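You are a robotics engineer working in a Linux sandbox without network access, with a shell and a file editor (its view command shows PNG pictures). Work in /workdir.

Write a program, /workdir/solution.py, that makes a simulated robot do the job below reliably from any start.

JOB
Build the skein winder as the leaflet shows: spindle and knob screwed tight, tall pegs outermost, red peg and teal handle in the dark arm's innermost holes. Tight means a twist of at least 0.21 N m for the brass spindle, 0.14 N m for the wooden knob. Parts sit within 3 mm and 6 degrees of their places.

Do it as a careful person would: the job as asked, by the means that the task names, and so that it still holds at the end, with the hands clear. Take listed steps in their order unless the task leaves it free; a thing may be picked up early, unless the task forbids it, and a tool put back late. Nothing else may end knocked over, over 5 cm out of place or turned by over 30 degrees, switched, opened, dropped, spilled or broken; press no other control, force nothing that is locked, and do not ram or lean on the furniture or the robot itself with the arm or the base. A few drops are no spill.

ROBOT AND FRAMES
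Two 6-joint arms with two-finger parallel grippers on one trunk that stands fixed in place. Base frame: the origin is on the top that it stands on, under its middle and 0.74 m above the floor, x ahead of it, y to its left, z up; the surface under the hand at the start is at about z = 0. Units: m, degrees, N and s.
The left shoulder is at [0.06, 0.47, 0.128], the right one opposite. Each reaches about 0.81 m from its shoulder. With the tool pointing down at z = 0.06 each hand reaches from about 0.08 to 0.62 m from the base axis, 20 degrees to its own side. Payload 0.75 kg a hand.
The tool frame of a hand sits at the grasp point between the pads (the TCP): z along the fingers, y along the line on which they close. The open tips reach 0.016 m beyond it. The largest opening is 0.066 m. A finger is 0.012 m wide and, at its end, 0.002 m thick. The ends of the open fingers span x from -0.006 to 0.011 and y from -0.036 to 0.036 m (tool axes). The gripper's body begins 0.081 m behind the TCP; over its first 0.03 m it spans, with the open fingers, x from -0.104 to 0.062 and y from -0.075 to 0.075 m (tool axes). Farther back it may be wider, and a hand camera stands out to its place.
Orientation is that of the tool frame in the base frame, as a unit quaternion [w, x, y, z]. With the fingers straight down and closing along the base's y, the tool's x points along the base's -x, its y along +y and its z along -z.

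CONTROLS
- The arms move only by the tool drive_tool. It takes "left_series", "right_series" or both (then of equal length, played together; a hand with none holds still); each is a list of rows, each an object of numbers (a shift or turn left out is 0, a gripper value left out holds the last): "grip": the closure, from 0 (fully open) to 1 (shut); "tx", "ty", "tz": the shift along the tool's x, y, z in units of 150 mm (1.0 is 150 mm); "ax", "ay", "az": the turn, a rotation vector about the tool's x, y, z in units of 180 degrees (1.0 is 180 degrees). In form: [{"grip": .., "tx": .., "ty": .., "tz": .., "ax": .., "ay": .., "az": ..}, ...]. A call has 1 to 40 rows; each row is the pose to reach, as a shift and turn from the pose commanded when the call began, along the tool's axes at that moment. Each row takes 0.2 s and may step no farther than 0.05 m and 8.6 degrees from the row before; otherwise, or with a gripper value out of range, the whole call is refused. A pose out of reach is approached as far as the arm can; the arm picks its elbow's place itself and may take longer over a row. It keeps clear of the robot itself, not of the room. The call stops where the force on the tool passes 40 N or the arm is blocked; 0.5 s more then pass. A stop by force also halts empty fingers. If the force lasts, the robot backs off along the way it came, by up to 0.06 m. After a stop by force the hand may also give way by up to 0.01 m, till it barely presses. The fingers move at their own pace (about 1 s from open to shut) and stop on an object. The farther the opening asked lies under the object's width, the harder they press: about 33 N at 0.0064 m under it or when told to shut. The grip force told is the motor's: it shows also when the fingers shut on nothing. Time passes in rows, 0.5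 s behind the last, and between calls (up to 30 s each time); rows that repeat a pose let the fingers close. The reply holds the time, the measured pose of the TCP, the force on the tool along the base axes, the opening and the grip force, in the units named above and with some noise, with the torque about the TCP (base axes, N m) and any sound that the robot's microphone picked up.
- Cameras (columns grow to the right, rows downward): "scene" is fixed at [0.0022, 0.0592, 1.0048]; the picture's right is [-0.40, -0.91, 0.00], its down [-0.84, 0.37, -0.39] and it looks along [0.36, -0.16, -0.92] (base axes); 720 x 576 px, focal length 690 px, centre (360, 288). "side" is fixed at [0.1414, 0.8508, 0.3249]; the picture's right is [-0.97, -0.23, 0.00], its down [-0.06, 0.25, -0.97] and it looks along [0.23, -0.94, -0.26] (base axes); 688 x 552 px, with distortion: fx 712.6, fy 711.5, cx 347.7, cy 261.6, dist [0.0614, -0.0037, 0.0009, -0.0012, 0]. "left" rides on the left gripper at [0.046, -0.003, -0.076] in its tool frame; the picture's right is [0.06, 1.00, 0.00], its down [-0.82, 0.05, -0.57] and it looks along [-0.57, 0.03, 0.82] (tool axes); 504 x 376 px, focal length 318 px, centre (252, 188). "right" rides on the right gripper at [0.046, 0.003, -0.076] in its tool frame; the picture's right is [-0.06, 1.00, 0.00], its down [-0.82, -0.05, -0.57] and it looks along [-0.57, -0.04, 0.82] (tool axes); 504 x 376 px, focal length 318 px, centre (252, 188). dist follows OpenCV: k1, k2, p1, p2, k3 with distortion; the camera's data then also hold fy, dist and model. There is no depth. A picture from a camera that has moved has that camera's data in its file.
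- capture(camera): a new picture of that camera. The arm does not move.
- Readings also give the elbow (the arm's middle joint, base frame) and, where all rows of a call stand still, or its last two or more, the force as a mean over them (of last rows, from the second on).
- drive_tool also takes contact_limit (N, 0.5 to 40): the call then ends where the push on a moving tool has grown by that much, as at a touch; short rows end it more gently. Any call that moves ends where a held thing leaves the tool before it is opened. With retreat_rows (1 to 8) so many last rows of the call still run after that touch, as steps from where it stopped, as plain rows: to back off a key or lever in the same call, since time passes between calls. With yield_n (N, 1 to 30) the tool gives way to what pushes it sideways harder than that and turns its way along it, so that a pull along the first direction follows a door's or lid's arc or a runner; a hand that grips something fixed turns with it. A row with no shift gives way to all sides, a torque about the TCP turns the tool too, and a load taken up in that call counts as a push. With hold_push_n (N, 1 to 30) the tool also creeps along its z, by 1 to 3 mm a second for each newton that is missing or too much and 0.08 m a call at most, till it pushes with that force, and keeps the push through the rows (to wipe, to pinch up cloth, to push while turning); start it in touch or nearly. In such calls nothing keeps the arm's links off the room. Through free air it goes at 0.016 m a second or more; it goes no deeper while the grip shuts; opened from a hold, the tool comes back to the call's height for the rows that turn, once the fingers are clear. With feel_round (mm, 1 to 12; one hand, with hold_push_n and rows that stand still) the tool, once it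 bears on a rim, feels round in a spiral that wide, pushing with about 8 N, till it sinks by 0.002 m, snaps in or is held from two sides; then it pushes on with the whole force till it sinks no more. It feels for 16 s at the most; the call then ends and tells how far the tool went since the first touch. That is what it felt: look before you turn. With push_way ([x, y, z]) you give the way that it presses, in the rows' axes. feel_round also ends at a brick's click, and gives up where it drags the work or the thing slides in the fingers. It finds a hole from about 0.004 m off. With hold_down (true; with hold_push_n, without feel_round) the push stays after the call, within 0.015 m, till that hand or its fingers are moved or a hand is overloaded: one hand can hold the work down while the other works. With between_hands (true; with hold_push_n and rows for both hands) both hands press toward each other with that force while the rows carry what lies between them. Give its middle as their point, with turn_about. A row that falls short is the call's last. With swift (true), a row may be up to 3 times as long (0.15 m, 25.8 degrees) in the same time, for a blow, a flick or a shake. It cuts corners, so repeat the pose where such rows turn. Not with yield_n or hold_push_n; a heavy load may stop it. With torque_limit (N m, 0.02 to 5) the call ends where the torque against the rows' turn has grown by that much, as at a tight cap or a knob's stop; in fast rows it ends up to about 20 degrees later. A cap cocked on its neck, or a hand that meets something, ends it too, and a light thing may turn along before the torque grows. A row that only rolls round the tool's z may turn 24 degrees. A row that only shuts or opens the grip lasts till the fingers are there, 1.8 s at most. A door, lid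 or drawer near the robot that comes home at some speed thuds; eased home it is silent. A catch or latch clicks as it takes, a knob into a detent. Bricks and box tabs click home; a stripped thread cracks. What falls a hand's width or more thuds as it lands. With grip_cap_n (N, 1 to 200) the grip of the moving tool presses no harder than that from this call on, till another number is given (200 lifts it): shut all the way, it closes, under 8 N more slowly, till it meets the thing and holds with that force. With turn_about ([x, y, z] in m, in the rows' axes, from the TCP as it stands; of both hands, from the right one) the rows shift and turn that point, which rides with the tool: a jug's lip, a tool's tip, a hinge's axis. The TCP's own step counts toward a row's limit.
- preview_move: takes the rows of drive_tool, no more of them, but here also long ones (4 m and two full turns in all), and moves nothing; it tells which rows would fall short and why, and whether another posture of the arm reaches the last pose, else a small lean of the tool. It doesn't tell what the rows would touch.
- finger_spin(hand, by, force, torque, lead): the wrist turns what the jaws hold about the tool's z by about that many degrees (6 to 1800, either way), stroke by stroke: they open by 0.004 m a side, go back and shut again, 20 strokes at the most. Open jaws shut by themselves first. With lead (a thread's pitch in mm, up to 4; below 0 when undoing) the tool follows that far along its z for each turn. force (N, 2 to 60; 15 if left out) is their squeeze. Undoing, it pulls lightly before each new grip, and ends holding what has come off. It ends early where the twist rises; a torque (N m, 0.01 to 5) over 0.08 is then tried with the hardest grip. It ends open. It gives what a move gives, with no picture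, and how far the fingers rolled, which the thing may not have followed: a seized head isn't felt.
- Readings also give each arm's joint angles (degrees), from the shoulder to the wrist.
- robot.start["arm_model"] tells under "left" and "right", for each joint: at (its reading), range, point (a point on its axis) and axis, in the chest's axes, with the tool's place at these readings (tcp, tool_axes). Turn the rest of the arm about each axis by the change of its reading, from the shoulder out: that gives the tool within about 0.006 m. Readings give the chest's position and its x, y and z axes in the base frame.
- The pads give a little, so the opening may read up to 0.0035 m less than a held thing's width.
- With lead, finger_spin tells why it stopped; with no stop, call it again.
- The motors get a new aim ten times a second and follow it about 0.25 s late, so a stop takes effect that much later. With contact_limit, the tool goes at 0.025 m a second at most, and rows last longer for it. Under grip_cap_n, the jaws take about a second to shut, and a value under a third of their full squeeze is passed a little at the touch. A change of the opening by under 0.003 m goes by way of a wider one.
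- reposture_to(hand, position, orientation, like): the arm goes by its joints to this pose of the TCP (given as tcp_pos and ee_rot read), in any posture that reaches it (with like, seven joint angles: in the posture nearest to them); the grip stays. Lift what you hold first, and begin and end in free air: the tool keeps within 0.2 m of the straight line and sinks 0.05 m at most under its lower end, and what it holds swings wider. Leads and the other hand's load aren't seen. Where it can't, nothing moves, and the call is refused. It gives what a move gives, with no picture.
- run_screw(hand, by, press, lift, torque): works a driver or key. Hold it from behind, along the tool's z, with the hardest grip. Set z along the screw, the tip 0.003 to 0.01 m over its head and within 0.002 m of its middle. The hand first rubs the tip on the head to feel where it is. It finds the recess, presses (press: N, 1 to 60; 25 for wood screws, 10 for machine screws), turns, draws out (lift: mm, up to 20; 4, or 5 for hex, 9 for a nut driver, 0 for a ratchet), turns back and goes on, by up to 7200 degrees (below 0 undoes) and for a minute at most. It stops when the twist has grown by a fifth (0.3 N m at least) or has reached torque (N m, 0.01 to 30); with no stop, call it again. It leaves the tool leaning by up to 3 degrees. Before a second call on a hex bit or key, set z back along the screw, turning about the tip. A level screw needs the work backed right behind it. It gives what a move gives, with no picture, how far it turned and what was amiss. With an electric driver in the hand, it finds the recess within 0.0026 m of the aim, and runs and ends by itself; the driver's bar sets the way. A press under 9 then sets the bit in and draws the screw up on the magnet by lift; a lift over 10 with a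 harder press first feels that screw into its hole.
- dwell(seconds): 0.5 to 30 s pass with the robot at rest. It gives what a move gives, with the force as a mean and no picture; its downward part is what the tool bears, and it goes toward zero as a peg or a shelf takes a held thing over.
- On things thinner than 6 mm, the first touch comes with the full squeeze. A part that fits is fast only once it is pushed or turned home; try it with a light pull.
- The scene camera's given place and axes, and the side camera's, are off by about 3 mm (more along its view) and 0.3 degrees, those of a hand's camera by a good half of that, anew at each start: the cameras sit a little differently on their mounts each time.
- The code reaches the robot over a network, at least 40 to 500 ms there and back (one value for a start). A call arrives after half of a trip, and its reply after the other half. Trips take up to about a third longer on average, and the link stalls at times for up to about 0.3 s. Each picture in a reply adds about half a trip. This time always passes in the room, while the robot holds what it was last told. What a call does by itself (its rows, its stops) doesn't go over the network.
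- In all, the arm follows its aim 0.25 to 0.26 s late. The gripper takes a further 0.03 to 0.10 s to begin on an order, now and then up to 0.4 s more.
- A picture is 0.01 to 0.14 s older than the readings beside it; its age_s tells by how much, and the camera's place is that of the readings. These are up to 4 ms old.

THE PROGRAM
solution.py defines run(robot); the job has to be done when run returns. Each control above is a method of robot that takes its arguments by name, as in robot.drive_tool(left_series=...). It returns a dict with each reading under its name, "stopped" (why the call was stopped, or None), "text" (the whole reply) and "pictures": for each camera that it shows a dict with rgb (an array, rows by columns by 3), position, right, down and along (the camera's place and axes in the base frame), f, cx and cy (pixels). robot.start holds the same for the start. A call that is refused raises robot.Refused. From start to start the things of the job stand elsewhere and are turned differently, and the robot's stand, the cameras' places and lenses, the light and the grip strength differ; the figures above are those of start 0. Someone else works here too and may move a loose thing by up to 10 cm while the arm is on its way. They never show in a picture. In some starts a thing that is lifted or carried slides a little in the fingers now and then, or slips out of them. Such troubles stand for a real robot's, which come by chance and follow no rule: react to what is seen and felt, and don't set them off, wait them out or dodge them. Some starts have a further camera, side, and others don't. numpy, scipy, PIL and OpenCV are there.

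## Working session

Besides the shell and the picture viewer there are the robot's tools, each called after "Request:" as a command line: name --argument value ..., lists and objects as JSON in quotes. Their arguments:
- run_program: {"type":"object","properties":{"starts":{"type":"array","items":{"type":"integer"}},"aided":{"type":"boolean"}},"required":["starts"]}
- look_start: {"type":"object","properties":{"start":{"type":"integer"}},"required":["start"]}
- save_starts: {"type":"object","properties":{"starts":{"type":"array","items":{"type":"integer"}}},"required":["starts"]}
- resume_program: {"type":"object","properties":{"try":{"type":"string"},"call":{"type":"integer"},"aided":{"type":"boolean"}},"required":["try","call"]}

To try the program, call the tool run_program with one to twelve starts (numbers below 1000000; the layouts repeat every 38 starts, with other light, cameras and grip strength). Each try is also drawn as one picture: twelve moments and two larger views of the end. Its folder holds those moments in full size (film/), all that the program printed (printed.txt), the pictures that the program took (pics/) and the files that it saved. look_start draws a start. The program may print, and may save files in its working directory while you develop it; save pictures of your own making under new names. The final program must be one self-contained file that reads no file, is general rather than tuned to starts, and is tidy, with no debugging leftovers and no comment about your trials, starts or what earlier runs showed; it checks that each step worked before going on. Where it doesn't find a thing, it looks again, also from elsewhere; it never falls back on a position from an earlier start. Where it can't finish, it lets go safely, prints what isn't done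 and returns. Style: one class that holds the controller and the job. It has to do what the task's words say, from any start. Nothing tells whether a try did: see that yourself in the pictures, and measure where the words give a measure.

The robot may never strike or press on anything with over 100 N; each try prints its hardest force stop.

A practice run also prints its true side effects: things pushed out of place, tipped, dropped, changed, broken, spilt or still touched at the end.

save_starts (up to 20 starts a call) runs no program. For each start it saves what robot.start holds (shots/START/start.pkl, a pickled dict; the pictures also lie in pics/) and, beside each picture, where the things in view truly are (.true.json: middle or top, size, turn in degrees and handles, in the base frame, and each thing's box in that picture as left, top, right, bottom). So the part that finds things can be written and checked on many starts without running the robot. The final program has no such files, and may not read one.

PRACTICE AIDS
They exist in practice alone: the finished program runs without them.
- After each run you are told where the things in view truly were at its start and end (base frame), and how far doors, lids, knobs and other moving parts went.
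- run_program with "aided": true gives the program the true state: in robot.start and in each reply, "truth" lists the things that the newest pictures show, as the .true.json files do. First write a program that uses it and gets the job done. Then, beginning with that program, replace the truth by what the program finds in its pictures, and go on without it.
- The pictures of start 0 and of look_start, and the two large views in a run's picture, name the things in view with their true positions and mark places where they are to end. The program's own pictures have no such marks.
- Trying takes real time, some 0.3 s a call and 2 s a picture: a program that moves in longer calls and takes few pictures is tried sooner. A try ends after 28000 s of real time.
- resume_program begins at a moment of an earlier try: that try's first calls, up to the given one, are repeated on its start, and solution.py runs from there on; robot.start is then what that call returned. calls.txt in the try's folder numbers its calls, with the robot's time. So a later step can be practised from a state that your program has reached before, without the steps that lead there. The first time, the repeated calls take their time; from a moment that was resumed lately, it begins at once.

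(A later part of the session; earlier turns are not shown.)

```bash
cd /workdir; cat src/a_head.py
```

```text
"""Builds the skein winder with two arms.

One Kalman filter holds the poses of all parts and the errors of arms and cameras.  It is fed by
fitting the parts' outlines to pictures, and every move is planned and corrected from it.
"""
import itertools
from types import SimpleNamespace

import cv2
import numpy as np
from scipy.spatial import ConvexHull
from scipy.spatial.transform import Rotation

MM = 0.001
DEG = np.pi / 180
HANDS = ("left", "right")


# ---------------------------------------------------------------- poses

def frame(position=(0, 0, 0), rotation=np.eye(3)):
    pose = np.eye(4)
    pose[:3, :3], pose[:3, 3] = rotation, position
    return pose


def shift(x=0.0, y=0.0, z=0.0):
    return frame((x, y, z))


def screw(twist):
    """The pose of a shift and a rotation vector."""
    return frame(twist[:3], cv2.Rodrigues(np.array(twist[3:], float))[0])


def twist_of(pose):
    return np.r_[pose[:3, 3], Rotation.from_matrix(pose[:3, :3]).as_rotvec()]


def turn(axis, angle):
    i, j = {"x": (1, 2), "y": (2, 0), "z": (0, 1)}[axis]
    pose = np.eye(4)
    pose[i, i] = pose[j, j] = np.cos(angle)
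    pose[j, i], pose[i, j] = np.sin(angle), -np.sin(angle)
    return pose


def inv(pose):
    return frame(-pose[:3, :3].T @ pose[:3, 3], pose[:3, :3].T)


def apply(pose, points):
    return np.asarray(points) @ pose[:3, :3].T + pose[:3, 3]


def adjoint(pose):
    x, y, z = pose[:3, 3]
    out = np.zeros((6, 6))
    out[:3, :3] = out[3:, 3:] = pose[:3, :3]
    out[:3, 3:] = np.array([[0, -z, y], [z, 0, -x], [-y, x, 0]]) @ pose[:3, :3]
    return out


def blend(start, end, share):
    return start @ screw(twist_of(inv(start) @ end) * share)


def heading(vector):
    return np.arctan2(vector[1], vector[0])


def wrap(angle, period=2 * np.pi):
    return (angle + period / 2) % period - period / 2


def spread(mm, degrees):
    """Standard deviations of a pose: along its axes and about them."""
    return np.r_[np.broadcast_to(mm, 3) * MM, np.broadcast_to(degrees, 3) * DEG]


def pointing(position, yaw, lean=0.0):
    """A tool that points down, leaning toward the direction yaw and closing across it."""
    return frame(position) @ turn("z", yaw) @ turn("y", np.pi - lean)


# ---------------------------------------------------------------- the robot

SHOULDER = {"left": np.array([0.06, 0.47, 0.128]), "right": np.array([0.06, -0.47, 0.128])}
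JOINT_SIGN = {"left": np.array([-1, 1, 1, -1, 1, -1]), "right": np.ones(6)}
LENS = {"left": np.array([46.45, -2.8, -76.15]) * MM, "right": np.array([46.45, 2.8, -76.15]) * MM}
UPPER_ARM, FOREARM, WRIST = np.array([0.06, 0.0, 0.3]), 0.3, 0.2
JOINT_RANGE = np.array([[-150, -95, 26, -150, 14, -170], [150, 66, 168, 150, 122, 170]]) * DEG
DEAD_BAND = np.array([0.3, 1.5, 0.7, 0.3, 0.3, 0.3]) * DEG
ROLL_SPAN = 150 * DEG
SHOULDER_FRICTION, STIFFNESS = 1.1, 1300.0
TOUCH, SLACK = 3.5, -3.5
FULL_OPENING, FINGER_TIP = 0.066, 0.016
DRIFT = spread(0.35, 0.15)
ROW_UNITS = np.repeat([0.15, np.pi], 3)
GOOD_FIT = 0.45
TABLE = ((-0.03, -0.58), (0.74, 0.5))
BACK_OF_TABLE = 0.56


def arm_frames(joints):
    """The frames of the six joints and of the tool, from the shoulder."""
    steps = (turn("z", joints[0]), turn("y", joints[1]), frame(UPPER_ARM) @ turn("y", joints[2] - np.pi / 2),
             shift(FOREARM) @ turn("x", joints[3]), turn("y", joints[4]), turn("x", joints[5]),
             shift(WRIST) @ turn("y", np.pi / 2))
    return list(itertools.accumulate(steps, np.matmul))


def joint_twists(frames):
    return np.stack([adjoint(pose)[:, axis] for pose, axis in zip(frames, (5, 4, 4, 3, 4, 3))], 1)


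def arm_joints(tool):
    """The joint angles for a tool pose given from the shoulder; the arm stretches toward a far one."""
    wrist = tool[:3, 3] - WRIST * tool[:3, 2]
    upper, crook = np.linalg.norm(UPPER_ARM), np.arctan2(UPPER_ARM[0], UPPER_ARM[2])
    span = np.clip(np.linalg.norm(wrist), 0.02, upper + FOREARM - 1e-6)
    rise = np.arccos((upper ** 2 + span ** 2 - FOREARM ** 2) / (2 * upper * span))
    bend = np.arccos((upper ** 2 + FOREARM ** 2 - span ** 2) / (2 * upper * FOREARM))
    waist, elbow = heading(wrist), np.pi - bend + crook
    shoulder = np.arctan2(np.hypot(*wrist[:2]), wrist[2]) - rise - crook
    rest = inv(turn("z", waist) @ turn("y", shoulder + elbow - np.pi / 2)) @ tool @ turn("y", -np.pi / 2)
    return np.array([waist, shoulder, elbow, np.arctan2(rest[1, 0], -rest[2, 0]),
                     np.arccos(np.clip(rest[0, 0], -1, 1)), np.arctan2(rest[0, 1], rest[0, 2])])


def corners(*ranges):
    return np.array(list(itertools.product(*ranges)), float) * MM


def solid(points):
    hull = ConvexHull(points)
    return SimpleNamespace(points=points[hull.vertices], planes=np.unique(hull.equations.round(6), axis=0))


def distance_to(piece, points):
    """A lower bound on the distance of the nearest of the points from a convex solid."""
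    return (points @ piece.planes[:, :3].T + piece.planes[:, 3]).max(1).min()


def column(x, y, radius, height):
    return np.array([(x + radius * np.cos(a), y + radius * np.sin(a), z)
                     for a in np.arange(0, 2 * np.pi, 0.025 / max(radius, 0.025)) for z in np.arange(height, 0, -0.03)])


FINGER = (np.vstack([corners((-6, 11), (0, 3), (16,)), corners((-26, 26), (0, 27), (-45,))]),
          corners((-28, 28), (0, 45), (-45, -72)))
PALM = [solid(corners(*box)) for box in (((-30, 40), (-78, 78), (-72, -102)), ((-104, 0), (-28, 28), (-81, -140)),
                                         ((-45, 62), (-40, 40), (-81, -230)))]
TIP_EDGE = corners((-6, 6), (0,), (16,))
FINGERS = {side: [solid(piece * [1, side, 1]) for piece in FINGER] for side in (-1, 1)}


# ---------------------------------------------------------------- the parts

def grid(low, high, step):
    axes = [np.linspace(a, b, int(np.ceil((b - a) / step)) + 1) for a, b in zip(low, high)]
    return np.stack(np.meshgrid(*axes), -1).reshape(-1, len(axes))


def bar(colour, length, width, height, notch=0.0, notch_up=True, holes=()):
    """A bar along x with its underside at z = 0, with a halving notch; holes are (x, y, radius)."""
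    end, side, top, cut, mid = length / 2 * MM, width / 2 * MM, height * MM, notch / 2 * MM, height / 2 * MM
    lap = (0, mid) if notch_up else (mid, top)
    if not notch:
        outline, lap = [(-end, 0), (end, 0), (end, top), (-end, top)], (0, top)
        boxes = [((-end, -side, 0), (end, side, top))]
    else:
        outline = [(-end, 0), (end, 0), (end, top), (cut, top), (cut, mid), (-cut, mid), (-cut, top), (-end, top)]
        outline = [(x, z if notch_up else top - z) for x, z in outline]
        boxes = [((-end, -side, 0), (-cut, side, top)), ((cut, -side, 0), (end, side, top)),
                 ((-cut, -side, lap[0]), (cut, side, lap[1]))]
    return SimpleNamespace(
        colour=colour, profile=None, outline=outline, boxes=boxes, end=end, side=side, top=top, rests=[np.eye(4)],
        halo=np.array([(x * end, y * (side + 0.007), top) for x in np.linspace(-0.9, 0.9, 7) for y in (-1, 1)]
                      + [(x * (end + d), 0, top) for x in (-1, 1) for d in (0.008, 0.016, 0.024)]),
        box=solid(corners((-length / 2, length / 2), (-width / 2, width / 2), (0, height))),
        rings=[(x * MM, y * MM, top if x or y else lap[1], r * MM) for x, y, r in holes],
        core=grid((-0.9 * end, -0.6 * side, 0.8 * top), (0.9 * end, 0.6 * side, 0.8 * top), 0.025),
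        cloud=np.vstack([grid((low[0], low[1], high[2]), high, 0.01) for low, high in boxes]))


def leaflet():
    """A sheet that leans back, known by its twelve brown pictures on white."""
    sheet = bar("print", 297, 420, 1)
    sheet.rests = [turn("y", -62 * DEG) @ shift(sheet.end)]
    sheet.core = corners((-105, -20, 62), (-152, -51, 51, 152), (1,))
    sheet.halo = np.vstack([corners((-142, 118, 142), (-150, -75, 0, 75, 150), (1,)),
                            corners((-105, -20, 62), (-207, 207), (1,))])
    sheet.cloud = grid((-sheet.end, -sheet.side, 0), (sheet.end, sheet.side, 0), 0.02)
    return sheet


def lying(first, second):
    """The pose of a turned part that lies on two rims, each given as (z, radius)."""
    tilt = np.pi / 2 - np.arctan2(second[1] - first[1], second[0] - first[0])
    return turn("y", tilt) @ shift(-first[1] * MM, 0, -first[0] * MM)


def turned(colour, profile, core, rests=(), bore=0.0):
    """A part turned about z; the profile is (z, radius), and the colour shows between the heights core."""
    profile = np.array([(0, 0)] + profile + [(profile[-1][0], 0)], float) * MM
    top, side = profile.max(0)
    angles = np.arange(8) * np.pi / 4
    heights = np.r_[profile[1:-1, 0], np.arange(0, top, 0.012)]
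    radii = np.r_[profile[1:-1, 1], np.interp(np.arange(0, top, 0.012), *profile[1:-1].T)]
    inner = (bore * MM + side) / 2 if bore else 0.4 * side
    return SimpleNamespace(
        colour=colour, profile=profile, outline=[], boxes=[], end=side, side=side, top=top,
        box=solid(corners((-side, side), (-side, side), (0, top)) / MM),
        rings=[(0, 0, top, bore * MM)] if bore else [], rests=[np.eye(4), *rests],
        core=np.array([(inner * np.cos(a), inner * np.sin(a), z) for z in np.linspace(*core, 3) * MM for a in angles]),
        cloud=np.array([(r * np.cos(a), r * np.sin(a), z) for z, r in zip(heights, radii) for a in angles]))


PIN = [(0, 3), (1, 3.8), (11, 3.8)]
ARM_HOLES = [(x, 0, 4.15) for x in (0, -55, 55, -95, 95, -135, 135)]
BOARD_HOLES = [(52, 55, 4.15), (52, -55, 4.15), (-20, 27.5, 4.15)]
SHAPES = {
    "foot": bar("pale", 220, 36, 20, 37, True, [(0, 0, 7)]),
    "cross foot": bar("dark", 220, 36, 20, 37, False, [(0, 0, 4.5)]),
    "pale arm": bar("pale", 300, 30, 16, 30.8, True, ARM_HOLES),
    "dark arm": bar("dark", 300, 30, 16, 30.8, False, ARM_HOLES),
    "board": bar("board", 275, 160, 18, holes=BOARD_HOLES),
    "leaflet": leaflet(),
    "spindle": turned("brass", [(0, 3), (1, 3.8), (16, 3.8), (16, 13.7), (38, 13.7), (38, 3.9), (60.5, 3.9), (60.5, 3),
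                                (67, 3), (69, 1.9)], (21, 33), [lying((16, 13.7), (38, 13.7))]),
    "knob": turned("dark", [(0, 15), (12, 15), (18, 9), (20, 4)], (4, 13),
                   [shift(z=0.02) @ turn("y", np.pi), lying((0, 15), (12, 15))]),
    "red peg": turned("red", PIN + [(11, 6.5), (36, 6.5), (42, 9), (48, 5)], (17, 42),
                      [lying((11, 6.5), (42, 9))]),
    "handle": turned("teal", PIN + [(11, 7.6), (25, 7.8), (42, 11.8), (58, 12), (67, 6)], (22, 58),
                     [lying((11, 7.6), (42, 11.8))]),
}
SHAPES["knob"].rings = [(0, 0, 0, 3.1 * MM)]
WASHERS = {"first washer": (-101, 35, 26), "second washer": (-101, -35, 26)}
TALL_PEGS = {f"tall peg {k + 1}": (x, y, 7)
             for k, (x, y) in enumerate([(52.5, 0), (112.5, 55), (112.5, 0), (112.5, -55)])}
SHAPES.update(dict.fromkeys(WASHERS, turned("white", [(0, 14), (3, 14)], (2, 3), bore=4.4)))
SHAPES.update(dict.fromkeys(TALL_PEGS, turned("tan", PIN + [(11, 7), (83, 7), (93, 9), (99, 5)],
                                              (25, 90), [lying((11, 7), (93, 9))])))
BARS = ("foot", "cross foot", "pale arm", "dark arm")
SMALL_PARTS = ("spindle", "red peg", "handle", "knob")
PEGS = (*TALL_PEGS, "red peg", "handle")


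def fitting(part, on, place, gate=0, snug=4, play=4):
    """A step of the job.  Heights above the part's place, in mm: where it can first catch (gate), and how high
    it may be when it has gone in (snug) and when it has been let go (play)."""
    return SimpleNamespace(part=part, on=on, place=place, spin=np.eye(4), gate=gate * MM, snug=snug * MM,
                           play=play * MM)


def leaflet_steps():
    across = turn("z", np.pi / 2)
    holes = [*itertools.product(("pale arm", "dark arm"), (0.135, -0.135)), ("dark arm", 0.055), ("dark arm", -0.055)]
    return [
        fitting("foot", None, None),
        fitting("cross foot", "foot", across, 20, 3, 3.5),
        fitting("spindle", "cross foot", shift(z=0.004), 16, 10, 10),
        fitting("first washer", "spindle", shift(z=0.038), 31, 6, 2.5),
        fitting("pale arm", "spindle", None, 28, 3, 3.5),
        fitting("dark arm", "pale arm", across, 20, 3, 3.5),
        fitting("second washer", "spindle", shift(z=0.057), 12, 1.5, 1.5),
        fitting("knob", "spindle", shift(z=0.061), 8, 10, 10),
        *(fitting(peg, arm, shift(x, 0, 0.005), 11, 4, 5.5) for peg, (arm, x) in zip(PEGS, holes)),
    ]


TIGHT = {"spindle": 0.21, "knob": 0.14}
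SEARCH = MM * np.array([(0, 0), (0, 0), (0, 0), (0.7, 0), (-0.7, 0), (0, 0.7), (0, -0.7), (-1, 1), (1, 1), (1, -1),
                        (-1, -1), (0, 0), (1.5, 0), (-1.5, 0)])
WIDE_GAP, NARROW_GAP = 0.016, 0.009
# Where a part is gripped along its axis, and how far the fingertips reach beyond that: by choice, and at least.
GRIPS = {"spindle": [(31, 7, 5)], "knob": [(7, 4.5, 3)], "red peg": [(42, 9, 4)], "handle": [(50, 9, 5)],
         **dict.fromkeys(TALL_PEGS, [(52, 7, 3), (93, 9, 4)]), **dict.fromkeys(WASHERS, [(1.5, 2.7, 1)])}


def holds_on(name):
    """The ways to hold a part, as (cost, tool pose in the part's frame)."""
    shape, holds = SHAPES[name], []
    if name in BARS:
        for lean in np.array([0, -15, -30, 15, 30]) * DEG:
            tips = pointing((shape.side + 0.017 + 0.015 * max(lean, 0), 0, 0.003 + 0.008 * abs(np.sin(lean))), 0, lean)
            holds.append((0.3 + abs(lean) + 2 * max(lean, 0), tips @ shift(z=-FINGER_TIP)))
        return [(-0.7, pointing((0, 0, 0.0022 + FINGER_TIP), 0))] * (shape.colour == "pale") + holds
    leans = sorted(range(-36, 37, 12) if name in WASHERS else range(-96, 97, 12), key=abs)
    leans += [132, -132] * (name == "knob")
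    for lean, (height, *depths) in itertools.product(np.array(leans) * DEG, np.array(GRIPS[name]) * MM):
        rise = 0.003 * abs(np.sin(lean)) * (name == "knob" and abs(lean) < np.pi / 2)
        for shallow, beyond in enumerate(depths):
            hold = pointing((0, 0, height + rise), 0, lean) @ shift(z=beyond - FINGER_TIP)
            x, _, z = inv(hold)[:3, 3] - LENS["right"]
            unseen = np.clip(2 - np.arctan2(-x, z) / (5 * DEG), 0, 2)
            x, _, z = apply(hold, LENS["right"])
            unseen += (name in PEGS) * np.clip(2 - (abs(x) * shape.top / max(z, 0.01) - shape.side) / 0.004, 0, 2)
            holds.append((abs(lean) + 2 * (lean != 0 and name in TIGHT) + shallow + unseen + 4 * height, hold))
    return holds


# Ranges of hue (degrees), saturation and log brightness, with the table as the neutral.
COLOURS = {
    "pale": ((0, 15), (0.22, 0.9), (-0.6, 0.6)), "dark": ((-22, 2), (0.17, 0.8), (-1.8, -0.35)),
    "board": ((-4, 10), (0.3, 0.9), (-1.3, -0.25)), "tan": ((1, 18), (0.25, 0.9), (-1.1, 0.4)),
    "brass": ((10, 30), (0.6, 3.0), (-1.6, 0.9)), "red": ((-42, -18), (0.55, 3.0), (-1.9, 0.3)),
    "teal": ((125, 178), (0.4, 3.0), (-2.0, 0.3)), "white": ((-200, 200), (-1, 0.18), (-1.3, 0.8)),
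    "glint": ((12, 60), (0.06, 3.0), (0.02, 2.0)), "table": ((-200, 200), (-1, 0.16), (-9, 9)),
    "robot": ((-200, 200), (-1, 0.17), (-5, -0.75)),
}


def outline_points(shape, eye, step):
    """Points on the edges and contours that a shape may show to an eye, and their directions."""
    points, tangents = [], []

    def line(a, b):
        a, way = np.array(a), np.subtract(b, a)
        count = max(2, int(np.linalg.norm(way) / step))
        points.append(a + np.outer((np.arange(count) + 0.5) / count, way))
        tangents.append(np.tile(way / np.linalg.norm(way), (count, 1)))

    angles = np.arange(48) * np.pi / 24
    out = np.stack([np.cos(angles), np.sin(angles), 0 * angles], 1)
    around = np.cross([0, 0, 1], out)
    for (x0, z0), (x1, z1) in zip(shape.outline, shape.outline[1:] + shape.outline[:1]):
        line((x0, -shape.side, z0), (x0, shape.side, z0))
        for y in (-shape.side, shape.side):
            line((x0, y, z0), (x1, y, z1))
    for x, y, z, radius in shape.rings:
        if (eye[2] > z) == (z > 0):
            points.append(out * radius + [x, y, z])
            tangents.append(around)
    if shape.profile is not None:
        ways = np.diff(shape.profile, axis=0)
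        ways /= np.linalg.norm(ways, axis=1)[:, None]
        for k, (z, radius) in enumerate(shape.profile[1:-1], 1):
            ring = out * radius + [0, 0, z]
            facing = [((eye - ring) * out).sum(1) * rise > (eye[2] - z) * flare for rise, flare in ways[k - 1:k + 1]]
            bend = ways[k - 1, 0] * ways[k, 1] - ways[k - 1, 1] * ways[k, 0]
            shows = (facing[0] != facing[1]) & (bend < 0) | facing[0] & facing[1] & (bend < -0.95)
            points.append(ring[shows])
            tangents.append(around[shows])
            rise, flare = ways[k]
            graze = (radius + flare / max(rise, 1e-6) * (eye[2] - z)) / (np.hypot(*eye[:2]) + 1e-9)
            if rise > 0.05 and abs(graze) < 1:
                for angle in heading(eye) + np.arccos(graze) * np.array([-1, 1]):
                    line(*[(r * np.cos(angle), r * np.sin(angle), h) for h, r in shape.profile[k:k + 2]])
    return np.vstack(points), np.vstack(tangents)


def hidden_by(shape, eye, points, skin=0.00015):
    """Which of the points the shape hides from the eye; all are given in the shape's frame."""
    rays = np.where(np.abs(points - eye) < 1e-9, 1e-9, points - eye)
    hidden = np.zeros(len(points), bool)
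    for low, high in shape.boxes:
        a, b = (np.array(low) + skin - eye) / rays, (np.array(high) - skin - eye) / rays
        enter, leave = np.minimum(a, b).max(1), np.maximum(a, b).min(1)
        hidden |= (enter < leave) & (enter < 1) & (leave > 0)
    for (z0, r0), (z1, r1) in itertools.pairwise([] if shape.profile is None else shape.profile):
        if z1 > z0:
            a, b = (z0 + skin - eye[2]) / rays[:, 2], (z1 - skin - eye[2]) / rays[:, 2]
            enter, leave = np.maximum(np.minimum(a, b), 0), np.minimum(np.maximum(a, b), 1)
            flare = (r1 - r0) / (z1 - z0)
            radius, growth = r0 - skin + flare * (eye[2] - z0), flare * rays[:, 2]
            square = (rays[:, :2] ** 2).sum(1) - growth ** 2
            linear = rays[:, :2] @ eye[:2] - radius * growth
            for t in (enter, leave, np.clip(-linear / (square + 1e-15), enter, leave)):
                hidden |= (enter < leave) & (square * t * t + 2 * linear * t + eye[:2] @ eye[:2] < radius ** 2)
    return hidden


# ---------------------------------------------------------------- pictures

def camera_pose(picture):
    left, _, right = np.linalg.svd(np.stack([picture["right"], picture["down"], picture["along"]], 1))
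    return frame(picture["position"], left @ right)


def tones(rgb):
    """Log brightness and two colour contrasts."""
    red, green, blue = np.moveaxis(np.log(rgb.astype(np.float32) + 6), -1, 0)
    return np.stack([(red + green + blue) / 3, red - blue, green - (red + blue) / 2], -1)


def colour_match(tone, colour):
    values = np.degrees(np.arctan2(tone[..., 2], tone[..., 1])), np.hypot(tone[..., 1], tone[..., 2]), tone[..., 0]
    match = 1.0
    for value, (low, high), soft in zip(values, COLOURS[colour], (6, 0.12, 0.25)):
        match = match * np.clip(np.minimum(value - low, high - value) / soft + 0.5, 0, 1)
    return match.astype(np.float32)


def sample(image, pixels, outside=0.0):
    flat = pixels.reshape(-1, pixels.shape[-2], 2).astype(np.float32)
    values = cv2.remap(image, flat, None, cv2.INTER_LINEAR, borderValue=(outside,) * 4)
    return values.reshape(pixels.shape[:-1] + image.shape[2:])


def project(view, points):
    return points[..., :2] / np.maximum(points[..., 2:], 1e-3) * view.focal + view.centre


def back_project(view, camera, pixels, height):
    """Where the rays of pixels meet a level plane."""
    rays = np.c_[(pixels - view.centre) / view.focal, np.ones(len(pixels))] @ camera[:3, :3].T
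    return camera[:3, 3] + rays * ((height - camera[2, 3]) / np.minimum(rays[:, 2], -0.05))[:, None]


def peaks(image, count, apart):
    """The pixels of the highest clear maxima."""
    rows, columns = np.nonzero((image >= cv2.dilate(image, np.ones((apart, apart)))) & (image > 0.08))
    return np.c_[columns, rows][np.argsort(-image[rows, columns])[:count]]


def pixel_motion(view, pose, points):
    """How the pixels of a body's points move with a small twist of the body."""
    seen = apply(pose, points)
    by_point = np.zeros((len(points), 2, 3))
    by_point[:, 0, 0] = by_point[:, 1, 1] = 1
    by_point[:, :, 2] = -seen[:, :2] / seen[:, 2:]
    by_shift = by_point @ pose[:3, :3] * (view.focal / seen[:, 2])[:, None, None]
    return np.concatenate([by_shift, np.cross(points[:, None], by_shift)], 2)


def contrast(rgb):
    red, green, blue = np.moveaxis(np.log(rgb + 18), -1, 0)
    return np.stack([(red + green + blue) / 3, (red - blue) * 1.2, (red + blue - 2 * green) * 0.8], -1)


def find_edges(view, pixels, normals, reach):
    """The distance to the likeliest edge along each normal, and how clear that edge is."""
    steps = np.arange(-reach - 1.5, reach + 1.51, 0.5)
    across = pixels[:, None] + normals[:, None] * steps[:, None]
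    along = normals[:, None, ::-1] * [-1, 1]
    colours = sum(sample(view.rgb, np.clip(across + along * k, 0, view.size - 1)) for k in (-1, 0, 1)) / 3
    strength, slope = (np.linalg.norm(c[:, 4:] - c[:, :-4], axis=2) for c in (contrast(colours), colours))
    steps = steps[2:-2]
    peak = np.zeros_like(strength)
    peak[:, 1:-1] = strength[:, 1:-1] * (strength[:, 1:-1] >= np.maximum(strength[:, 2:], strength[:, :-2]))
    best = (np.minimum(peak, 0.35) * np.exp(-0.5 * (steps / (0.6 * reach)) ** 2)).argmax(1)
    rows = np.arange(len(best))
    near = np.clip(best[:, None] + np.arange(-3, 4), 0, len(steps) - 1)
    weight = slope[rows[:, None], near]
    weight = np.maximum(weight - 0.5 * weight.max(1)[:, None], 0) + 1e-9
    return (weight * steps[near]).sum(1) / weight.sum(1), np.clip((peak[rows, best] - 0.04) / 0.12, 0, 1)


class Setback(Exception):
    """A step did not work out."""
```

```bash
cd /workdir; cat src/b_est.py
```

```text
class WinderBuilder:
    """The controller and the job."""

    def __init__(self, robot):
        self.robot = robot
        self.random = np.random.default_rng(0)
        self.reply = robot.start
        self.nodes, self.covariance = {}, np.zeros((0, 0))
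        self.arms, self.neutral = {}, {}
        self.add("scene", None, camera_pose(robot.start["pictures"]["scene"]), spread((3, 3, 7), 0.35))
        for hand in HANDS:
            arm = self.arms[hand] = SimpleNamespace(holds=None, held_width=0.0, push=0.0, way=np.zeros(6))
            self.read(hand)
            arm.aim = arm.reading
            camera = camera_pose(robot.start["pictures"][hand])
            arm.mount = frame(LENS[hand], arm.reading[:3, :3].T @ camera[:3, :3])
            arm.bias = frame(apply(arm.reading, LENS[hand]) - camera[:3, 3])
            self.add(hand + " base", None, frame(SHOULDER[hand]), spread(3, 0.5))
            self.add(hand + " joints", None, np.zeros(6), np.array([1.5, 1, 1.2, 4, 2, 3.5]) * DEG)
            self.add(hand + " tool", hand, np.eye(4), DRIFT)
            self.add(hand + " camera", hand + " tool", arm.mount, spread(2.5, 0.3))
        self.start_job()

    # ------------------------------------------------------------ the filter

    def add(self, name, parent, local, sigma):
        """Enters a frame into the filter, placed in its parent's frame."""
        size = len(self.covariance)
        if name not in self.nodes:
            self.nodes[name] = SimpleNamespace(rows=slice(size, size + 6), lost=False)
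            self.covariance = np.pad(self.covariance, (0, 6))
        node = self.nodes[name]
        node.parent, node.local = parent, local
        self.covariance[node.rows] = self.covariance[:, node.rows] = 0
        self.covariance[node.rows, node.rows] = np.diag(np.square(sigma))

    def locate(self, name):
        """The pose of a frame, and how it moves with the filter's errors."""
        if name is None:
            return np.eye(4), np.zeros((6, len(self.covariance)))
        if name in HANDS:
            arm, offsets = self.arms[name], self.nodes[name + " joints"]
            base, motion = self.locate(name + " base")
            frames = arm_frames(arm.joints + offsets.local)
            motion[:, offsets.rows] = adjoint(base) @ joint_twists(frames)
            return base @ frames[-1] @ inv(frame(SHOULDER[name]) @ arm_frames(arm.joints)[-1]) @ arm.reading, motion
        node = self.nodes[name]
        pose, motion = self.locate(node.parent)
        pose = pose @ node.local
        motion[:, node.rows] = adjoint(pose)
        return pose, motion

    def pose(self, name):
        return self.locate(name)[0]

    def relative(self, viewer, name):
        (origin, origin_motion), (pose, motion) = self.locate(viewer), self.locate(name)
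        return inv(origin) @ pose, adjoint(inv(pose)) @ (motion - origin_motion)

    def attach(self, name, parent):
        """From now on the frame moves with this parent."""
        node = self.nodes[name]
        node.local, motion = self.relative(parent, name)
        node.parent = parent
        across = motion @ self.covariance
        across[:, node.rows] = across @ motion.T
        self.covariance[node.rows], self.covariance[:, node.rows] = across, across.T

    def loosen(self, name, about, sigma, keep=1.0):
        """Adds doubt along the axes of the frame about, and forgets what is known along those not kept."""
        rows = self.nodes[name].rows
        change = adjoint(inv(self.pose(name)) @ about)
        kept = change * np.asarray(keep) @ np.linalg.inv(change)
        self.covariance[rows] = kept @ self.covariance[rows]
        self.covariance[:, rows] = self.covariance[:, rows] @ kept.T
        self.covariance[rows, rows] += change * np.square(sigma) @ change.T

    def put(self, name, pose):
        node = self.nodes[name]
        node.local = inv(self.pose(node.parent)) @ pose

    def fuse(self, viewer, name, fit):
        """Updates the filter with a fitted pose of a frame as the viewer sees it."""
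        before = {key: node.local for key, node in self.nodes.items()}
        error = np.zeros(len(self.covariance))
        for _ in range(3):
            pose, motion = self.relative(viewer, name)
            cross = self.covariance @ motion.T
            gain = cross @ np.linalg.inv(np.eye(6) + fit.weight @ motion @ cross)
            error = gain @ (fit.pull - fit.weight @ (twist_of(inv(fit.pose) @ pose) - motion @ error))
            for key, node in self.nodes.items():
                step = error[node.rows]
                node.local = before[key] + step if key.endswith("joints") else before[key] @ screw(step)
        self.covariance -= gain @ fit.weight @ cross.T
        self.covariance = (self.covariance + self.covariance.T) / 2

    def surprise(self, viewer, name, fit):
        """The squared Mahalanobis distance of a fit from what the filter expects."""
        pose, motion = self.relative(viewer, name)
        doubt = motion @ self.covariance @ motion.T
        pull = fit.pull - fit.weight @ twist_of(inv(fit.pose) @ pose)
        scaled = np.linalg.solve(np.eye(6) + fit.weight @ doubt, pull)
        return scaled @ np.linalg.solve(fit.weight + np.eye(6), pull)

    def known(self, name):
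        node = self.nodes.get(name)
        return name not in SHAPES or node is not None and not node.lost and self.known(node.parent)

    def parts(self):
        return [name for name in SHAPES if self.known(name)]

    # ------------------------------------------------------------ seeing

    def view_of(self, camera, picture):
        rgb = picture["rgb"].astype(np.float32)
        view = SimpleNamespace(
            camera=camera if camera == "scene" else camera + " camera", rgb=rgb, focal=picture["f"], maps={},
            centre=np.array([picture["cx"], picture["cy"]]) - 0.5, size=np.array(rgb.shape[1::-1]))
        tone = tones(cv2.GaussianBlur(rgb, (0, 0), 0.7))
        coarse = tone[::4, ::4].reshape(-1, 3)
        plain = coarse[(np.abs(coarse[:, 1:] - self.neutral.get(camera, np.zeros(3))[1:]).max(1) < 0.25)
                       & (coarse[:, 0] > np.percentile(coarse[:, 0], 97) - 0.5)]
        if camera not in self.neutral or len(plain) > 0.15 * len(coarse):
            self.neutral[camera] = np.median(plain if len(plain) else coarse, 0)
        view.tone = tone - self.neutral[camera].astype(np.float32)
        if camera in HANDS:
            arm = self.arms[camera]
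            arm.reading = arm.bias @ camera_pose(picture) @ inv(arm.mount)
            fingers = np.zeros(rgb.shape[:2], np.uint8)
            for side in FINGERS:
                for piece in FINGERS[side]:
                    points = apply(inv(self.nodes[view.camera].local), piece.points + [0, side * arm.opening / 2, 0])
                    pixels = project(view, np.maximum(points, [-1, -1, 0.008]))
                    cv2.fillConvexPoly(fingers, cv2.convexHull(pixels.astype(np.int32)), 1)
            near = cv2.dilate(fingers, np.ones((25, 25)))
            blind = (fingers & (colour_match(view.tone - np.float32([0.5, 0, 0]), "robot") > 0.4)
                     | near & (colour_match(view.tone + np.float32([0.35, 0, 0]), "robot") > 0.4))
        else:
            blind = cv2.morphologyEx((colour_match(view.tone, "robot") > 0.4).astype(np.uint8), cv2.MORPH_OPEN,
                                     np.ones((7, 7)))
        view.blind = cv2.dilate(blind, np.ones((5, 5))).astype(np.float32)
        return view

    def edge_map(self, view, blur):
        """The picture's structure tensor at one scale."""
        if blur not in view.maps:
            smooth = cv2.GaussianBlur(contrast(view.rgb), (0, 0), blur)
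            dx, dy = (cv2.Sobel(smooth, -1, *order) * (blur / 3) for order in ((1, 0), (0, 1)))
            tensor = np.dstack([(dx * dx).sum(2), 2 * (dx * dy).sum(2), (dy * dy).sum(2)])
            view.maps[blur] = tensor * (cv2.GaussianBlur(view.blind, (0, 0), blur / 2) < 0.1)[..., None]
        return view.maps[blur]

    def colour_map(self, view, colour, blur=0):
        if (colour, blur) not in view.maps:
            if blur:
                match = cv2.GaussianBlur(self.colour_map(view, colour), (0, 0), blur)
            elif colour == "print":
                darker = cv2.morphologyEx(view.tone[..., 0], cv2.MORPH_BLACKHAT, np.ones((31, 31)))
                match = np.clip(darker / 0.2 - 0.4, 0, 1) * (1 - view.blind)
            elif colour == "brass":
                match = np.maximum(colour_match(view.tone, colour), colour_match(view.tone, "glint"))
            else:
                match = colour_match(view.tone, colour)
            view.maps[colour, blur] = match
        return view.maps[colour, blur]

    def in_sight(self, view, name, pose, others):
        """The outline and core points of a part that the picture should show, or None if they are too few."""
        shape, eye = SHAPES[name], inv(pose)[:3, 3]
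        edge, tangents = outline_points(shape, eye, max(np.linalg.norm(eye) * 4 / view.focal, MM))
        points = np.vstack([edge, shape.core])
        seen = apply(pose, points)
        pixels = project(view, seen)
        on_edge = np.arange(len(points)) < len(edge)
        front = ~on_edge
        front[on_edge] = ~hidden_by(shape, eye, edge)
        shown = front & (seen[:, 2] > 0.03) & (np.minimum(pixels, view.size - 1 - pixels).min(1) > 3)
        shown &= sample(view.blind, np.clip(pixels, -9, 9999)) < 0.01
        for other, place in others.items():
            if other != name and shown.any():
                rays = seen[shown] / np.linalg.norm(seen[shown], axis=1)[:, None]
                size = SHAPES[other].end + SHAPES[other].side + SHAPES[other].top
                if np.linalg.norm(np.cross(rays, place[:3, 3]), axis=1).min() < size:
                    shown[shown] = ~hidden_by(SHAPES[other], inv(place)[:3, 3], apply(inv(place), seen[shown]))
        chosen = np.flatnonzero(shown & on_edge)
        chosen = chosen[np.unique(np.floor(pixels[chosen] / 2) @ [1, 1000], return_index=True)[1]]
        if len(chosen) < 10:
            return None
        ways = project(view, apply(pose, edge[chosen] + 1e-4 * tangents[chosen])) - pixels[chosen]
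        normals = ways[:, ::-1] * [-1, 1] / (np.linalg.norm(ways, axis=1)[:, None] + 1e-12)
        return SimpleNamespace(points=edge[chosen], pixels=pixels[chosen], normals=normals,
                               core=points[shown & ~on_edge], share=shown[on_edge].sum() / front[on_edge].sum())

    def search(self, view, name, pose, doubt, sight):
        """Coarse to fine search, within the doubt, for the pose at which edges and colour match best."""
        thin = slice(None, None, len(sight.points) // 120 + 1)
        points, normals = np.vstack([sight.points[thin], sight.core]), sight.normals[thin]
        values, vectors = np.linalg.eigh(doubt)
        root = vectors * np.sqrt(np.maximum(values, 0))
        motion = pixel_motion(view, pose, points).reshape(-1, 6) @ root
        values, vectors = np.linalg.eigh(motion.T @ motion / len(points))
        root, reach = root @ vectors, np.sqrt(np.maximum(values, 1e-9))
        facing = np.c_[normals[:, 0] ** 2, normals[:, 0] * normals[:, 1], normals[:, 1] ** 2].astype(np.float32)
        best, width = np.zeros((1, 6)), np.full(6, 1.3)
        for blur in (8, 4, 2, 1):
            if reach.max() < blur * 1.2 or blur > max(np.ptp(sight.pixels, axis=0).min() / 5, 2):
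                continue
            tried = np.vstack([best, best[self.random.integers(len(best), size=900)]
                               + self.random.normal(size=(900, 6)) * width])
            twists = tried @ root.T
            moved = points @ Rotation.from_rotvec(twists[:, 3:]).as_matrix().transpose(0, 2, 1) + twists[:, None, :3]
            pixels = np.clip(project(view, apply(pose, moved)), -9, 9999)
            edges = (sample(self.edge_map(view, blur), pixels[:, :len(normals)]) * facing).sum(2)
            score = np.minimum(np.sqrt(np.maximum(edges, 0)) / 0.3, 1).mean(1) - 0.004 * (tried ** 2).sum(1)
            if len(sight.core):
                colours = sample(self.colour_map(view, SHAPES[name].colour, blur), pixels[:, len(normals):], 0.3)
                score += 0.5 * colours.mean(1)
            best, width = tried[np.argsort(-score)[:25]], np.minimum(0.8 * blur / reach, 0.6)
        return pose @ screw(root @ best[0])

    def fit(self, view, name, expected, doubt, others):
        """Fits a part's outline to a picture, starting from a pose expected with this covariance."""
        sight = self.in_sight(view, name, expected, others)
        if sight is None:
            return None
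        pose = self.search(view, name, expected, doubt, sight)
        for reach in (4, 3, 2):
            sight = self.in_sight(view, name, pose, others)
            if sight is None:
                return None
            offsets, clear = find_edges(view, sight.pixels, sight.normals, reach)
            motion = np.einsum("ni,nij->nj", sight.normals, pixel_motion(view, pose, sight.points))
            away, step = twist_of(inv(expected) @ pose), np.zeros(6)
            for softness in (reach / 2, reach / 4, reach / 5, reach / 5):
                trust = clear / (1 + ((offsets - motion @ step) / softness) ** 2) / (0.25 + len(offsets) / 250)
                weight, pull = motion.T * trust @ motion, motion.T * trust @ offsets
                step = np.linalg.solve(np.eye(6) + doubt @ weight, doubt @ pull - away)
            pose = pose @ screw(step)
        middle = sight.points.mean(0)
        ray = np.r_[middle - inv(pose)[:3, 3], 0, 0, 0] * 0.1 * MM / np.linalg.norm(sight.points.std(0))
        change = adjoint(frame(middle))
        floor = change * spread(0.08 + 0.3 * np.linalg.norm(pose[:3, 3]), 0.12) ** 2 @ change.T + np.outer(ray, ray)
        damp = np.linalg.inv(np.eye(6) + weight @ floor)
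        edges = (clear * np.exp(-0.5 * ((offsets - motion @ step) / 0.6) ** 2)).mean()
        colours = self.colour_map(view, SHAPES[name].colour)
        colour = sample(colours, project(view, apply(pose, sight.core))).mean() if len(sight.core) else 0.4
        edges *= 1.25 if name == "spindle" else 1
        return SimpleNamespace(pose=pose, weight=damp @ weight, pull=damp @ (pull - weight @ step), edges=edges,
                               colour=colour, count=len(offsets), share=sight.share,
                               score=edges * min(1, 0.65 + colour))

    def others_in(self, view):
        camera = inv(self.pose(view.camera))
        return {name: camera @ self.pose(name) for name in self.parts()}

    def track(self, view, name, boldness=1.0):
        """Updates a part from a picture: True if it is seen, False if it is missing, None if out of sight."""
        known = self.covariance.copy()
        self.shake(name, boldness)
        expected, motion = self.relative(view.camera, name)
        doubt, self.covariance = motion @ self.covariance @ motion.T, known
        fit = self.fit(view, name, expected, doubt, self.others_in(view))
        self.noted(view, name, fit)
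        if fit is None or fit.share < 0.15 and fit.count < 40:
            return None
        moved = self.surprise(view.camera, name, fit) > 16
        if fit.score < GOOD_FIT + 0.15 * moved - 0.1 * bool(self.holder_of(name)):
            return False if fit.share > 0.4 else None
        if moved:
            self.shake(name, 2 * boldness)
        self.fuse(view.camera, name, fit)
        return True

    def noted(self, view, name, fit):
        pass

    def shake(self, name, boldness=1.0):
        """Allows for the ways in which a part, and all that it rests on, can get out of place unnoticed."""
        node, pose = self.nodes[name], self.pose(name)
        if node.parent is None:
            self.loosen(name, frame(pose[:3, 3]), spread((2, 2, 0), (0, 0, 1.5)) * boldness)
        elif node.parent.endswith("tool"):
            self.loosen(name, self.pose(node.parent), spread((1.5, 0, 2), (0.3, 2, 0.3)) * boldness)
        else:
            self.loosen(name, pose, spread(0.2, np.array([1, 1, 3]) * boldness if name == "pale arm" else 0.25))
            self.shake(node.parent, boldness)

    def take_in(self, view):
        """Updates all parts that a picture shows, the largest first; tells which of them were seen."""
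        others = self.others_in(view)
        sights = {name: self.in_sight(view, name, pose, others) for name, pose in others.items() if name != "leaflet"}
        names = sorted((name for name in sights if sights[name]), key=lambda name: -len(sights[name].points))
        seen = {name: self.track(view, name) for name in names}
        if any(seen.values()):
            seen.update({name: self.track(view, name) for name in names if seen[name] is False})
        return seen

    def look(self, camera):
        view = self.view_of(camera, self.robot.capture(camera=camera)["pictures"][camera])
        view.seen = self.take_in(view)
        return view

    def read(self, hand):
        arm, (w, x, y, z) = self.arms[hand], self.reply[hand + "_ee_rot"]
        arm.reading = frame(self.reply[hand + "_tcp_pos"], Rotation.from_quat([x, y, z, w]).as_matrix())
        arm.joints = np.delete(self.reply[hand + "_joint angles"], 2) * DEG * JOINT_SIGN[hand]
        arm.opening = self.reply[hand + "_gripper_width"]

    def drift(self, hand, distance):
        """The arm's unexplained error changes as the arm moves."""
        node, kept = self.nodes[hand + " tool"], np.exp(-distance / 0.2)
        node.local = screw(twist_of(node.local) * kept)
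        self.loosen(hand + " tool", self.pose(hand + " tool"), DRIFT * np.sqrt(1 - kept ** 2), kept)
```

```bash
cd /workdir; cat src/d_move.py
```

```text
    # ------------------------------------------------------------ moving

    def tool(self, hand):
        return self.pose(hand + " tool")

    def joints_for(self, hand, tool):
        """The true joint angles at which the tool has this pose."""
        return arm_joints(inv(self.pose(hand + " base")) @ tool @ inv(self.nodes[hand + " tool"].local))

    def digest(self, hand, reply, aim):
        """Takes in a reply.  The downward push is read from the shoulder's torque, less its friction.

        After a stop the robot has made the measured pose its commanded one."""
        arm, self.reply = self.arms[hand], reply
        before = arm.reading
        for side in HANDS:
            self.read(side)
        moved = twist_of(inv(before) @ arm.reading)
        self.drift(hand, np.linalg.norm(moved[:3]) + 0.1 * np.linalg.norm(moved[3:]))
        wrist, force = arm_frames(arm.joints)[4][:3, 3], np.array(reply[hand + "_ft_force"])
        lever = np.hypot(*wrist[:2])
        arm.push = force[2] - (force[:2] @ wrist[:2] * wrist[2] / lever + SHOULDER_FRICTION) / lever
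        self.halted = reply["stopped"] or "out of reach" in reply["text"] and "it is out of reach"
        if self.halted:
            aim, arm.way = arm.reading, np.zeros(6)
        arm.aim = aim
        if arm.holds and arm.opening < arm.held_width - 0.007:
            name, arm.holds = arm.holds, None
            self.attach(name, None)
            self.nodes[name].lost = True
            raise Setback(f"the {name} is not in the hand")

    def drive(self, hand, aims, step=0.035, rest=0, grip=None, **options):
        """Drives through commanded poses in short rows; tells whether it got through."""
        arm = self.arms[hand]
        rows = []
        for start, end in itertools.pairwise([arm.aim, *aims]):
            way = twist_of(inv(start) @ end)
            count = int(max(np.linalg.norm(way[:3]) / step, np.linalg.norm(way[3:]) / (8 * DEG))) + 1
            rows += [blend(start, end, (k + 1) / count) for k in range(count)]
        rows += rows[-1:] * rest
        while rows:
            twists = [twist_of(inv(arm.aim) @ row) for row in rows[:40]]
            count = next((k for k, twist in enumerate(twists) if np.linalg.norm(twist[3:]) > 2.6), len(twists))
            series = [dict(zip(("tx", "ty", "tz", "ax", "ay", "az"), (twist / ROW_UNITS).tolist()),
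                           **({} if grip is None else {"grip": grip})) for twist in twists[:count]]
            self.digest(hand, self.robot.drive_tool(**{hand + "_series": series}, **options), rows[count - 1])
            if self.halted:
                return False
            rows = rows[count:]
        return True

    def follow(self, hand, path, kick=0.4, gain=1.0, **options):
        """Takes the true tool along a path of joint angles, allowing for the joints' friction."""
        arm = self.arms[hand]
        last = self.joints_for(hand, self.tool(hand))
        aim, aims = arm_joints(inv(frame(SHOULDER[hand])) @ arm.aim), []
        for joints in path:
            change = wrap(joints - last)
            way = np.where(np.abs(change) > 0.03 * DEG, np.sign(change), arm.way)
            aim = aim + gain * change + (way - arm.way) * DEAD_BAND * kick
            aim[2] = max(aim[2], 16 * DEG)
            arm.way, last = way, joints
            aims.append(frame(SHOULDER[hand]) @ arm_frames(aim)[-1])
        return self.drive(hand, aims, **options)

    def line(self, hand, goal, step=0.02, **options):
        """Moves the tool straight to a pose."""
        start = self.tool(hand)
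        way = twist_of(inv(start) @ goal)
        count = int(max(np.linalg.norm(way[:3]) / step, np.linalg.norm(way[3:]) / (5 * DEG))) + 1
        return self.follow(hand, [self.joints_for(hand, blend(start, goal, (k + 1) / count)) for k in range(count)],
                           **options)

    def settle(self, hand, goal, point=(0, 0, 0), within=0.5 * MM, height=1.5 * MM, tries=10):
        """Corrects the tool until a point that it carries is where it would be at the goal."""
        for attempt in range(tries + 1):
            tool = self.tool(hand)
            miss = apply(goal, point) - apply(tool, point)
            askew = np.linalg.norm(twist_of(inv(tool) @ goal)[3:])
            if np.hypot(*miss[:2]) < within and abs(miss[2]) < height and askew < within / MM * 1.2 * DEG:
                return True
            if attempt < tries:
                self.follow(hand, [self.joints_for(hand, goal)], kick=0.33 * 0.9 ** attempt)
        return False

    def turns_to(self, hand, goal, point):
        """Turns of four joints that take a carried point to its place at the goal, and how far each moves it.

        Waist and wrist see to the sideways miss and the heading, the shoulder to the height."""
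        tool = self.tool(hand)
        spot = apply(tool, point)
        twists = self.locate(hand)[1][:, self.nodes[hand + " joints"].rows]
        effects = np.vstack([twists[:3] + np.cross(twists[3:].T, spot).T, twists[5] * 0.04])
        miss = np.r_[apply(goal, point) - spot, twist_of(goal @ inv(tool))[5] * 0.04]
        levers = np.linalg.norm(effects, axis=0)
        third = max((4, 3, 2), key=lambda k: abs(np.linalg.det(effects[:, [0, 1, k, 5]])) / levers[k] * (k + 4))
        turns = np.zeros(6)
        turns[[0, 1, third, 5]] = np.linalg.solve(effects[:, [0, 1, third, 5]], miss)
        return turns, np.abs(turns) * levers

    def trim(self, hand, goal, point, within=0.45 * MM, tries=6):
        """Sets waist and wrist so that the shoulder alone, which spoils no aim, can finish the move."""
        for _ in range(tries):
            turns, ways = self.turns_to(hand, goal, point)
            wanted = (ways > within) & (np.arange(6) != 1)
            if not wanted.any() or not self.follow(hand, [self.joints_for(hand, self.tool(hand)) + turns * wanted]):
                return

    def dip(self, hand, distance):
        """Lowers the command by the shoulder alone."""
        arm = self.arms[hand]
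        aim = arm_joints(inv(frame(SHOULDER[hand])) @ arm.aim)
        aim[1] += distance / np.hypot(*(arm.reading[:3, 3] - SHOULDER[hand])[:2])
        arm.way = np.where(np.arange(6) == 1, float(distance > 0), arm.way)
        self.drive(hand, [frame(SHOULDER[hand]) @ arm_frames(aim)[-1]], step=0.004)

    def bear(self, hand, force):
        """Presses down with about this force; a little below zero takes the weight off."""
        for _ in range(int(4 + abs(force) / 5)):
            missing = force - self.arms[hand].push
            if abs(missing) < 1.8:
                return
            self.dip(hand, np.clip(missing / STIFFNESS, -0.008, 0.004))

    def set_fingers(self, hand, opening, **options):
        grip = float(np.clip(1 - opening / FULL_OPENING, 0, 1))
        self.drive(hand, [self.arms[hand].aim], rest=1, grip=grip, **options)

    # ------------------------------------------------------------ keeping clear

    def obstacles(self, hand, skip=()):
        """Points on everything that this hand and its load must not touch."""
        skip = {*skip, self.arms[hand].holds}
        return np.vstack([self.fixtures, self.clutter]
                         + [apply(self.pose(name), SHAPES[name].cloud) for name in self.parts() if name not in skip])

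    def reach(self, hand, tool):
        """The joint angles for a tool pose, or None if the arm cannot take it with room to spare."""
        joints, (low, high) = self.joints_for(hand, tool), JOINT_RANGE + self.nodes[hand + " joints"].local
        return None if (joints < low).any() or (joints > high).any() or self.elbow_out(hand, joints) else joints

    @staticmethod
    def elbow_out(hand, joints):
        """Whether the upper arm leans out over the side of the table."""
        return np.sin(joints[1]) * np.sin(joints[0]) * np.sign(SHOULDER[hand][1]) > 0.22

    def clearance(self, tool, opening, points, load=None):
        """The room around the hand; the fingers and the load, given as (shape, pose in the tool), need less."""
        local = apply(inv(tool), points)
        local = local[((local - [0, 0, -0.07]) ** 2).sum(1) < 0.26 ** 2]
        palm = apply(tool, np.vstack([piece.points for piece in PALM]))
        room = [0.06, palm[:, 2].min(), palm[:, 1].min() - TABLE[0][1] + 0.01]
        if len(local):
            room += [distance_to(piece, local) for piece in PALM]
            room += [distance_to(piece, local - [0, side * opening / 2, 0]) + 0.008
                     for side in FINGERS for piece in FINGERS[side]]
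        if load:
            shape, place = load
            body = apply(tool @ place, shape.box.points)
            room += [distance_to(shape.box, apply(inv(tool @ place), points)) + 0.008, body[:, 1].min() - TABLE[0][1]]
        return min(room)

    def load_of(self, hand):
        name = self.arms[hand].holds
        return name and (SHAPES[name], self.nodes[name].local)

    def lowest(self, hand, tool):
        """The height of the lowest point of the fingers and their load."""
        load = self.load_of(hand)
        below = [apply(tool @ load[1], load[0].box.points)[:, 2].min()] if load else []
        return min([*apply(tool, TIP_EDGE)[:, 2], *below])

    def raised(self, hand, tool, rise):
        """The tool lifted, and drawn in or let out as far as the arm's reach demands."""
        outward = np.r_[(tool[:3, 3] - SHOULDER[hand])[:2], 0]
        outward /= np.linalg.norm(outward)
        for move in sorted(np.arange(-0.16, 0.17, 0.02), key=abs):
            pose = frame(outward * move + [0, 0, rise]) @ tool
            if self.reach(hand, pose) is not None:
                return pose
        return shift(z=rise) @ tool

    def route(self, hand, goal, rises, swing):
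        """Joint angles for going up, across and down; swing pushes the middle of the way outward."""
        start = self.tool(hand)
        tops = [self.raised(hand, pose, rise) for pose, rise in zip((start, goal), rises)]
        legs = [[self.joints_for(hand, blend(low, top, share)) for share in np.linspace(0, 1, int(rise / 0.025) + 2)]
                for low, top, rise in zip((start, goal), tops, rises)]
        first, last = legs[0][-1], legs[1][-1]
        shares = np.linspace(0, 1, int(np.max(np.abs(last - first) * [0.5, 0.5, 0.4, 0.2, 0.2, 0.2]) / 0.025) + 3)
        across = [first + (last - first) * s + swing * np.sin(np.pi * s) * np.array([0, 1, -1.3, 0, 0.3, 0])
                  for s in shares[1:-1]]
        bounds = np.vstack([legs[0][0], legs[1][0], JOINT_RANGE + self.nodes[hand + " joints"].local])
        return np.clip(legs[0][1:] + across + legs[1][::-1], bounds.min(0), bounds.max(0))

    def plan_way(self, hand, goal, opening):
        """The lowest way to a pose in free air that keeps well clear of everything."""
        points, load = self.obstacles(hand), self.load_of(hand)
        base, ends = self.pose(hand + " base"), (self.tool(hand), goal)

        def room_at(tool):
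            return min(self.clearance(tool, opening, points, load), self.lowest(hand, tool) + 0.008)

        spare, best = [room_at(pose) for pose in ends], None
        floors = [self.lowest(hand, pose) for pose in ends]
        for level, swing in itertools.product(min(floors) + np.arange(0, 0.25, 0.03), (0, 0.25)):
            path = self.route(hand, goal, [max(level - floor, 0) for floor in floors], swing)
            margin = 0.0
            for joints in path:
                tool = base @ arm_frames(joints)[-1]
                need = min(0.035, *(room - 0.003 + 0.25 * np.linalg.norm((tool - pose)[:3, 3])
                                    for room, pose in zip(spare, ends)))
                margin = min(margin, room_at(tool) - need, -0.03 * self.elbow_out(hand, joints))
            if best is None or margin > best[0] + 0.002:
                best = margin, path
            if margin >= 0:
                break
        return best[1]

    def travel(self, hand, goal):
        """Takes the tool to a pose in free air; an empty hand opens on the way."""
        arm = self.arms[hand]
        opening, grip = (arm.opening, None) if arm.holds else (FULL_OPENING, 0.0)
        for _ in range(3):
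            if self.follow(hand, self.plan_way(hand, goal, opening), rest=1, grip=grip):
                self.settle(hand, goal, within=3 * MM, height=4 * MM, tries=2)
                return
            if self.reply["stopped"]:
                break
        raise Setback(f"the {hand} arm was stopped on its way: {self.halted}")

    def park(self, hand):
        goal = pointing(SHOULDER[hand] + [0.2, 0.03, 0.14], 0)
        if np.linalg.norm((self.tool(hand) - goal)[:3, 3]) > 0.03:
            self.travel(hand, goal)

    def view_from(self, hand, point, distance, swivel=0.0, lean=10 * DEG):
        """Takes a picture of a point from about this distance, with the wrist turned about this way."""
        outward, points, best = heading(point - SHOULDER[hand]), self.obstacles(hand), None
        ray = np.array([-0.36, 0, 0.93])
        for yaw, tilt, more in itertools.product(np.arange(-120, 121, 30) * DEG, np.arange(-15, 61, 15) * DEG,
                                                 (0, 0.05, 0.1, 0.17)):
            cost = abs(yaw - swivel) * 0.5 + abs(tilt - lean) + 6 * more
            tool = pointing(point, outward + yaw, tilt) @ frame(-ray * (distance + more) - LENS[hand])
            if (best is None or cost < best[0]) and self.reach(hand, tool) is not None:
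                room = min(self.clearance(tool, FULL_OPENING, points, self.load_of(hand)), self.lowest(hand, tool))
                if room > 0.035:
                    best = cost, tool
        if best is None:
            return None
        self.travel(hand, best[1])
        return self.look(hand)
```

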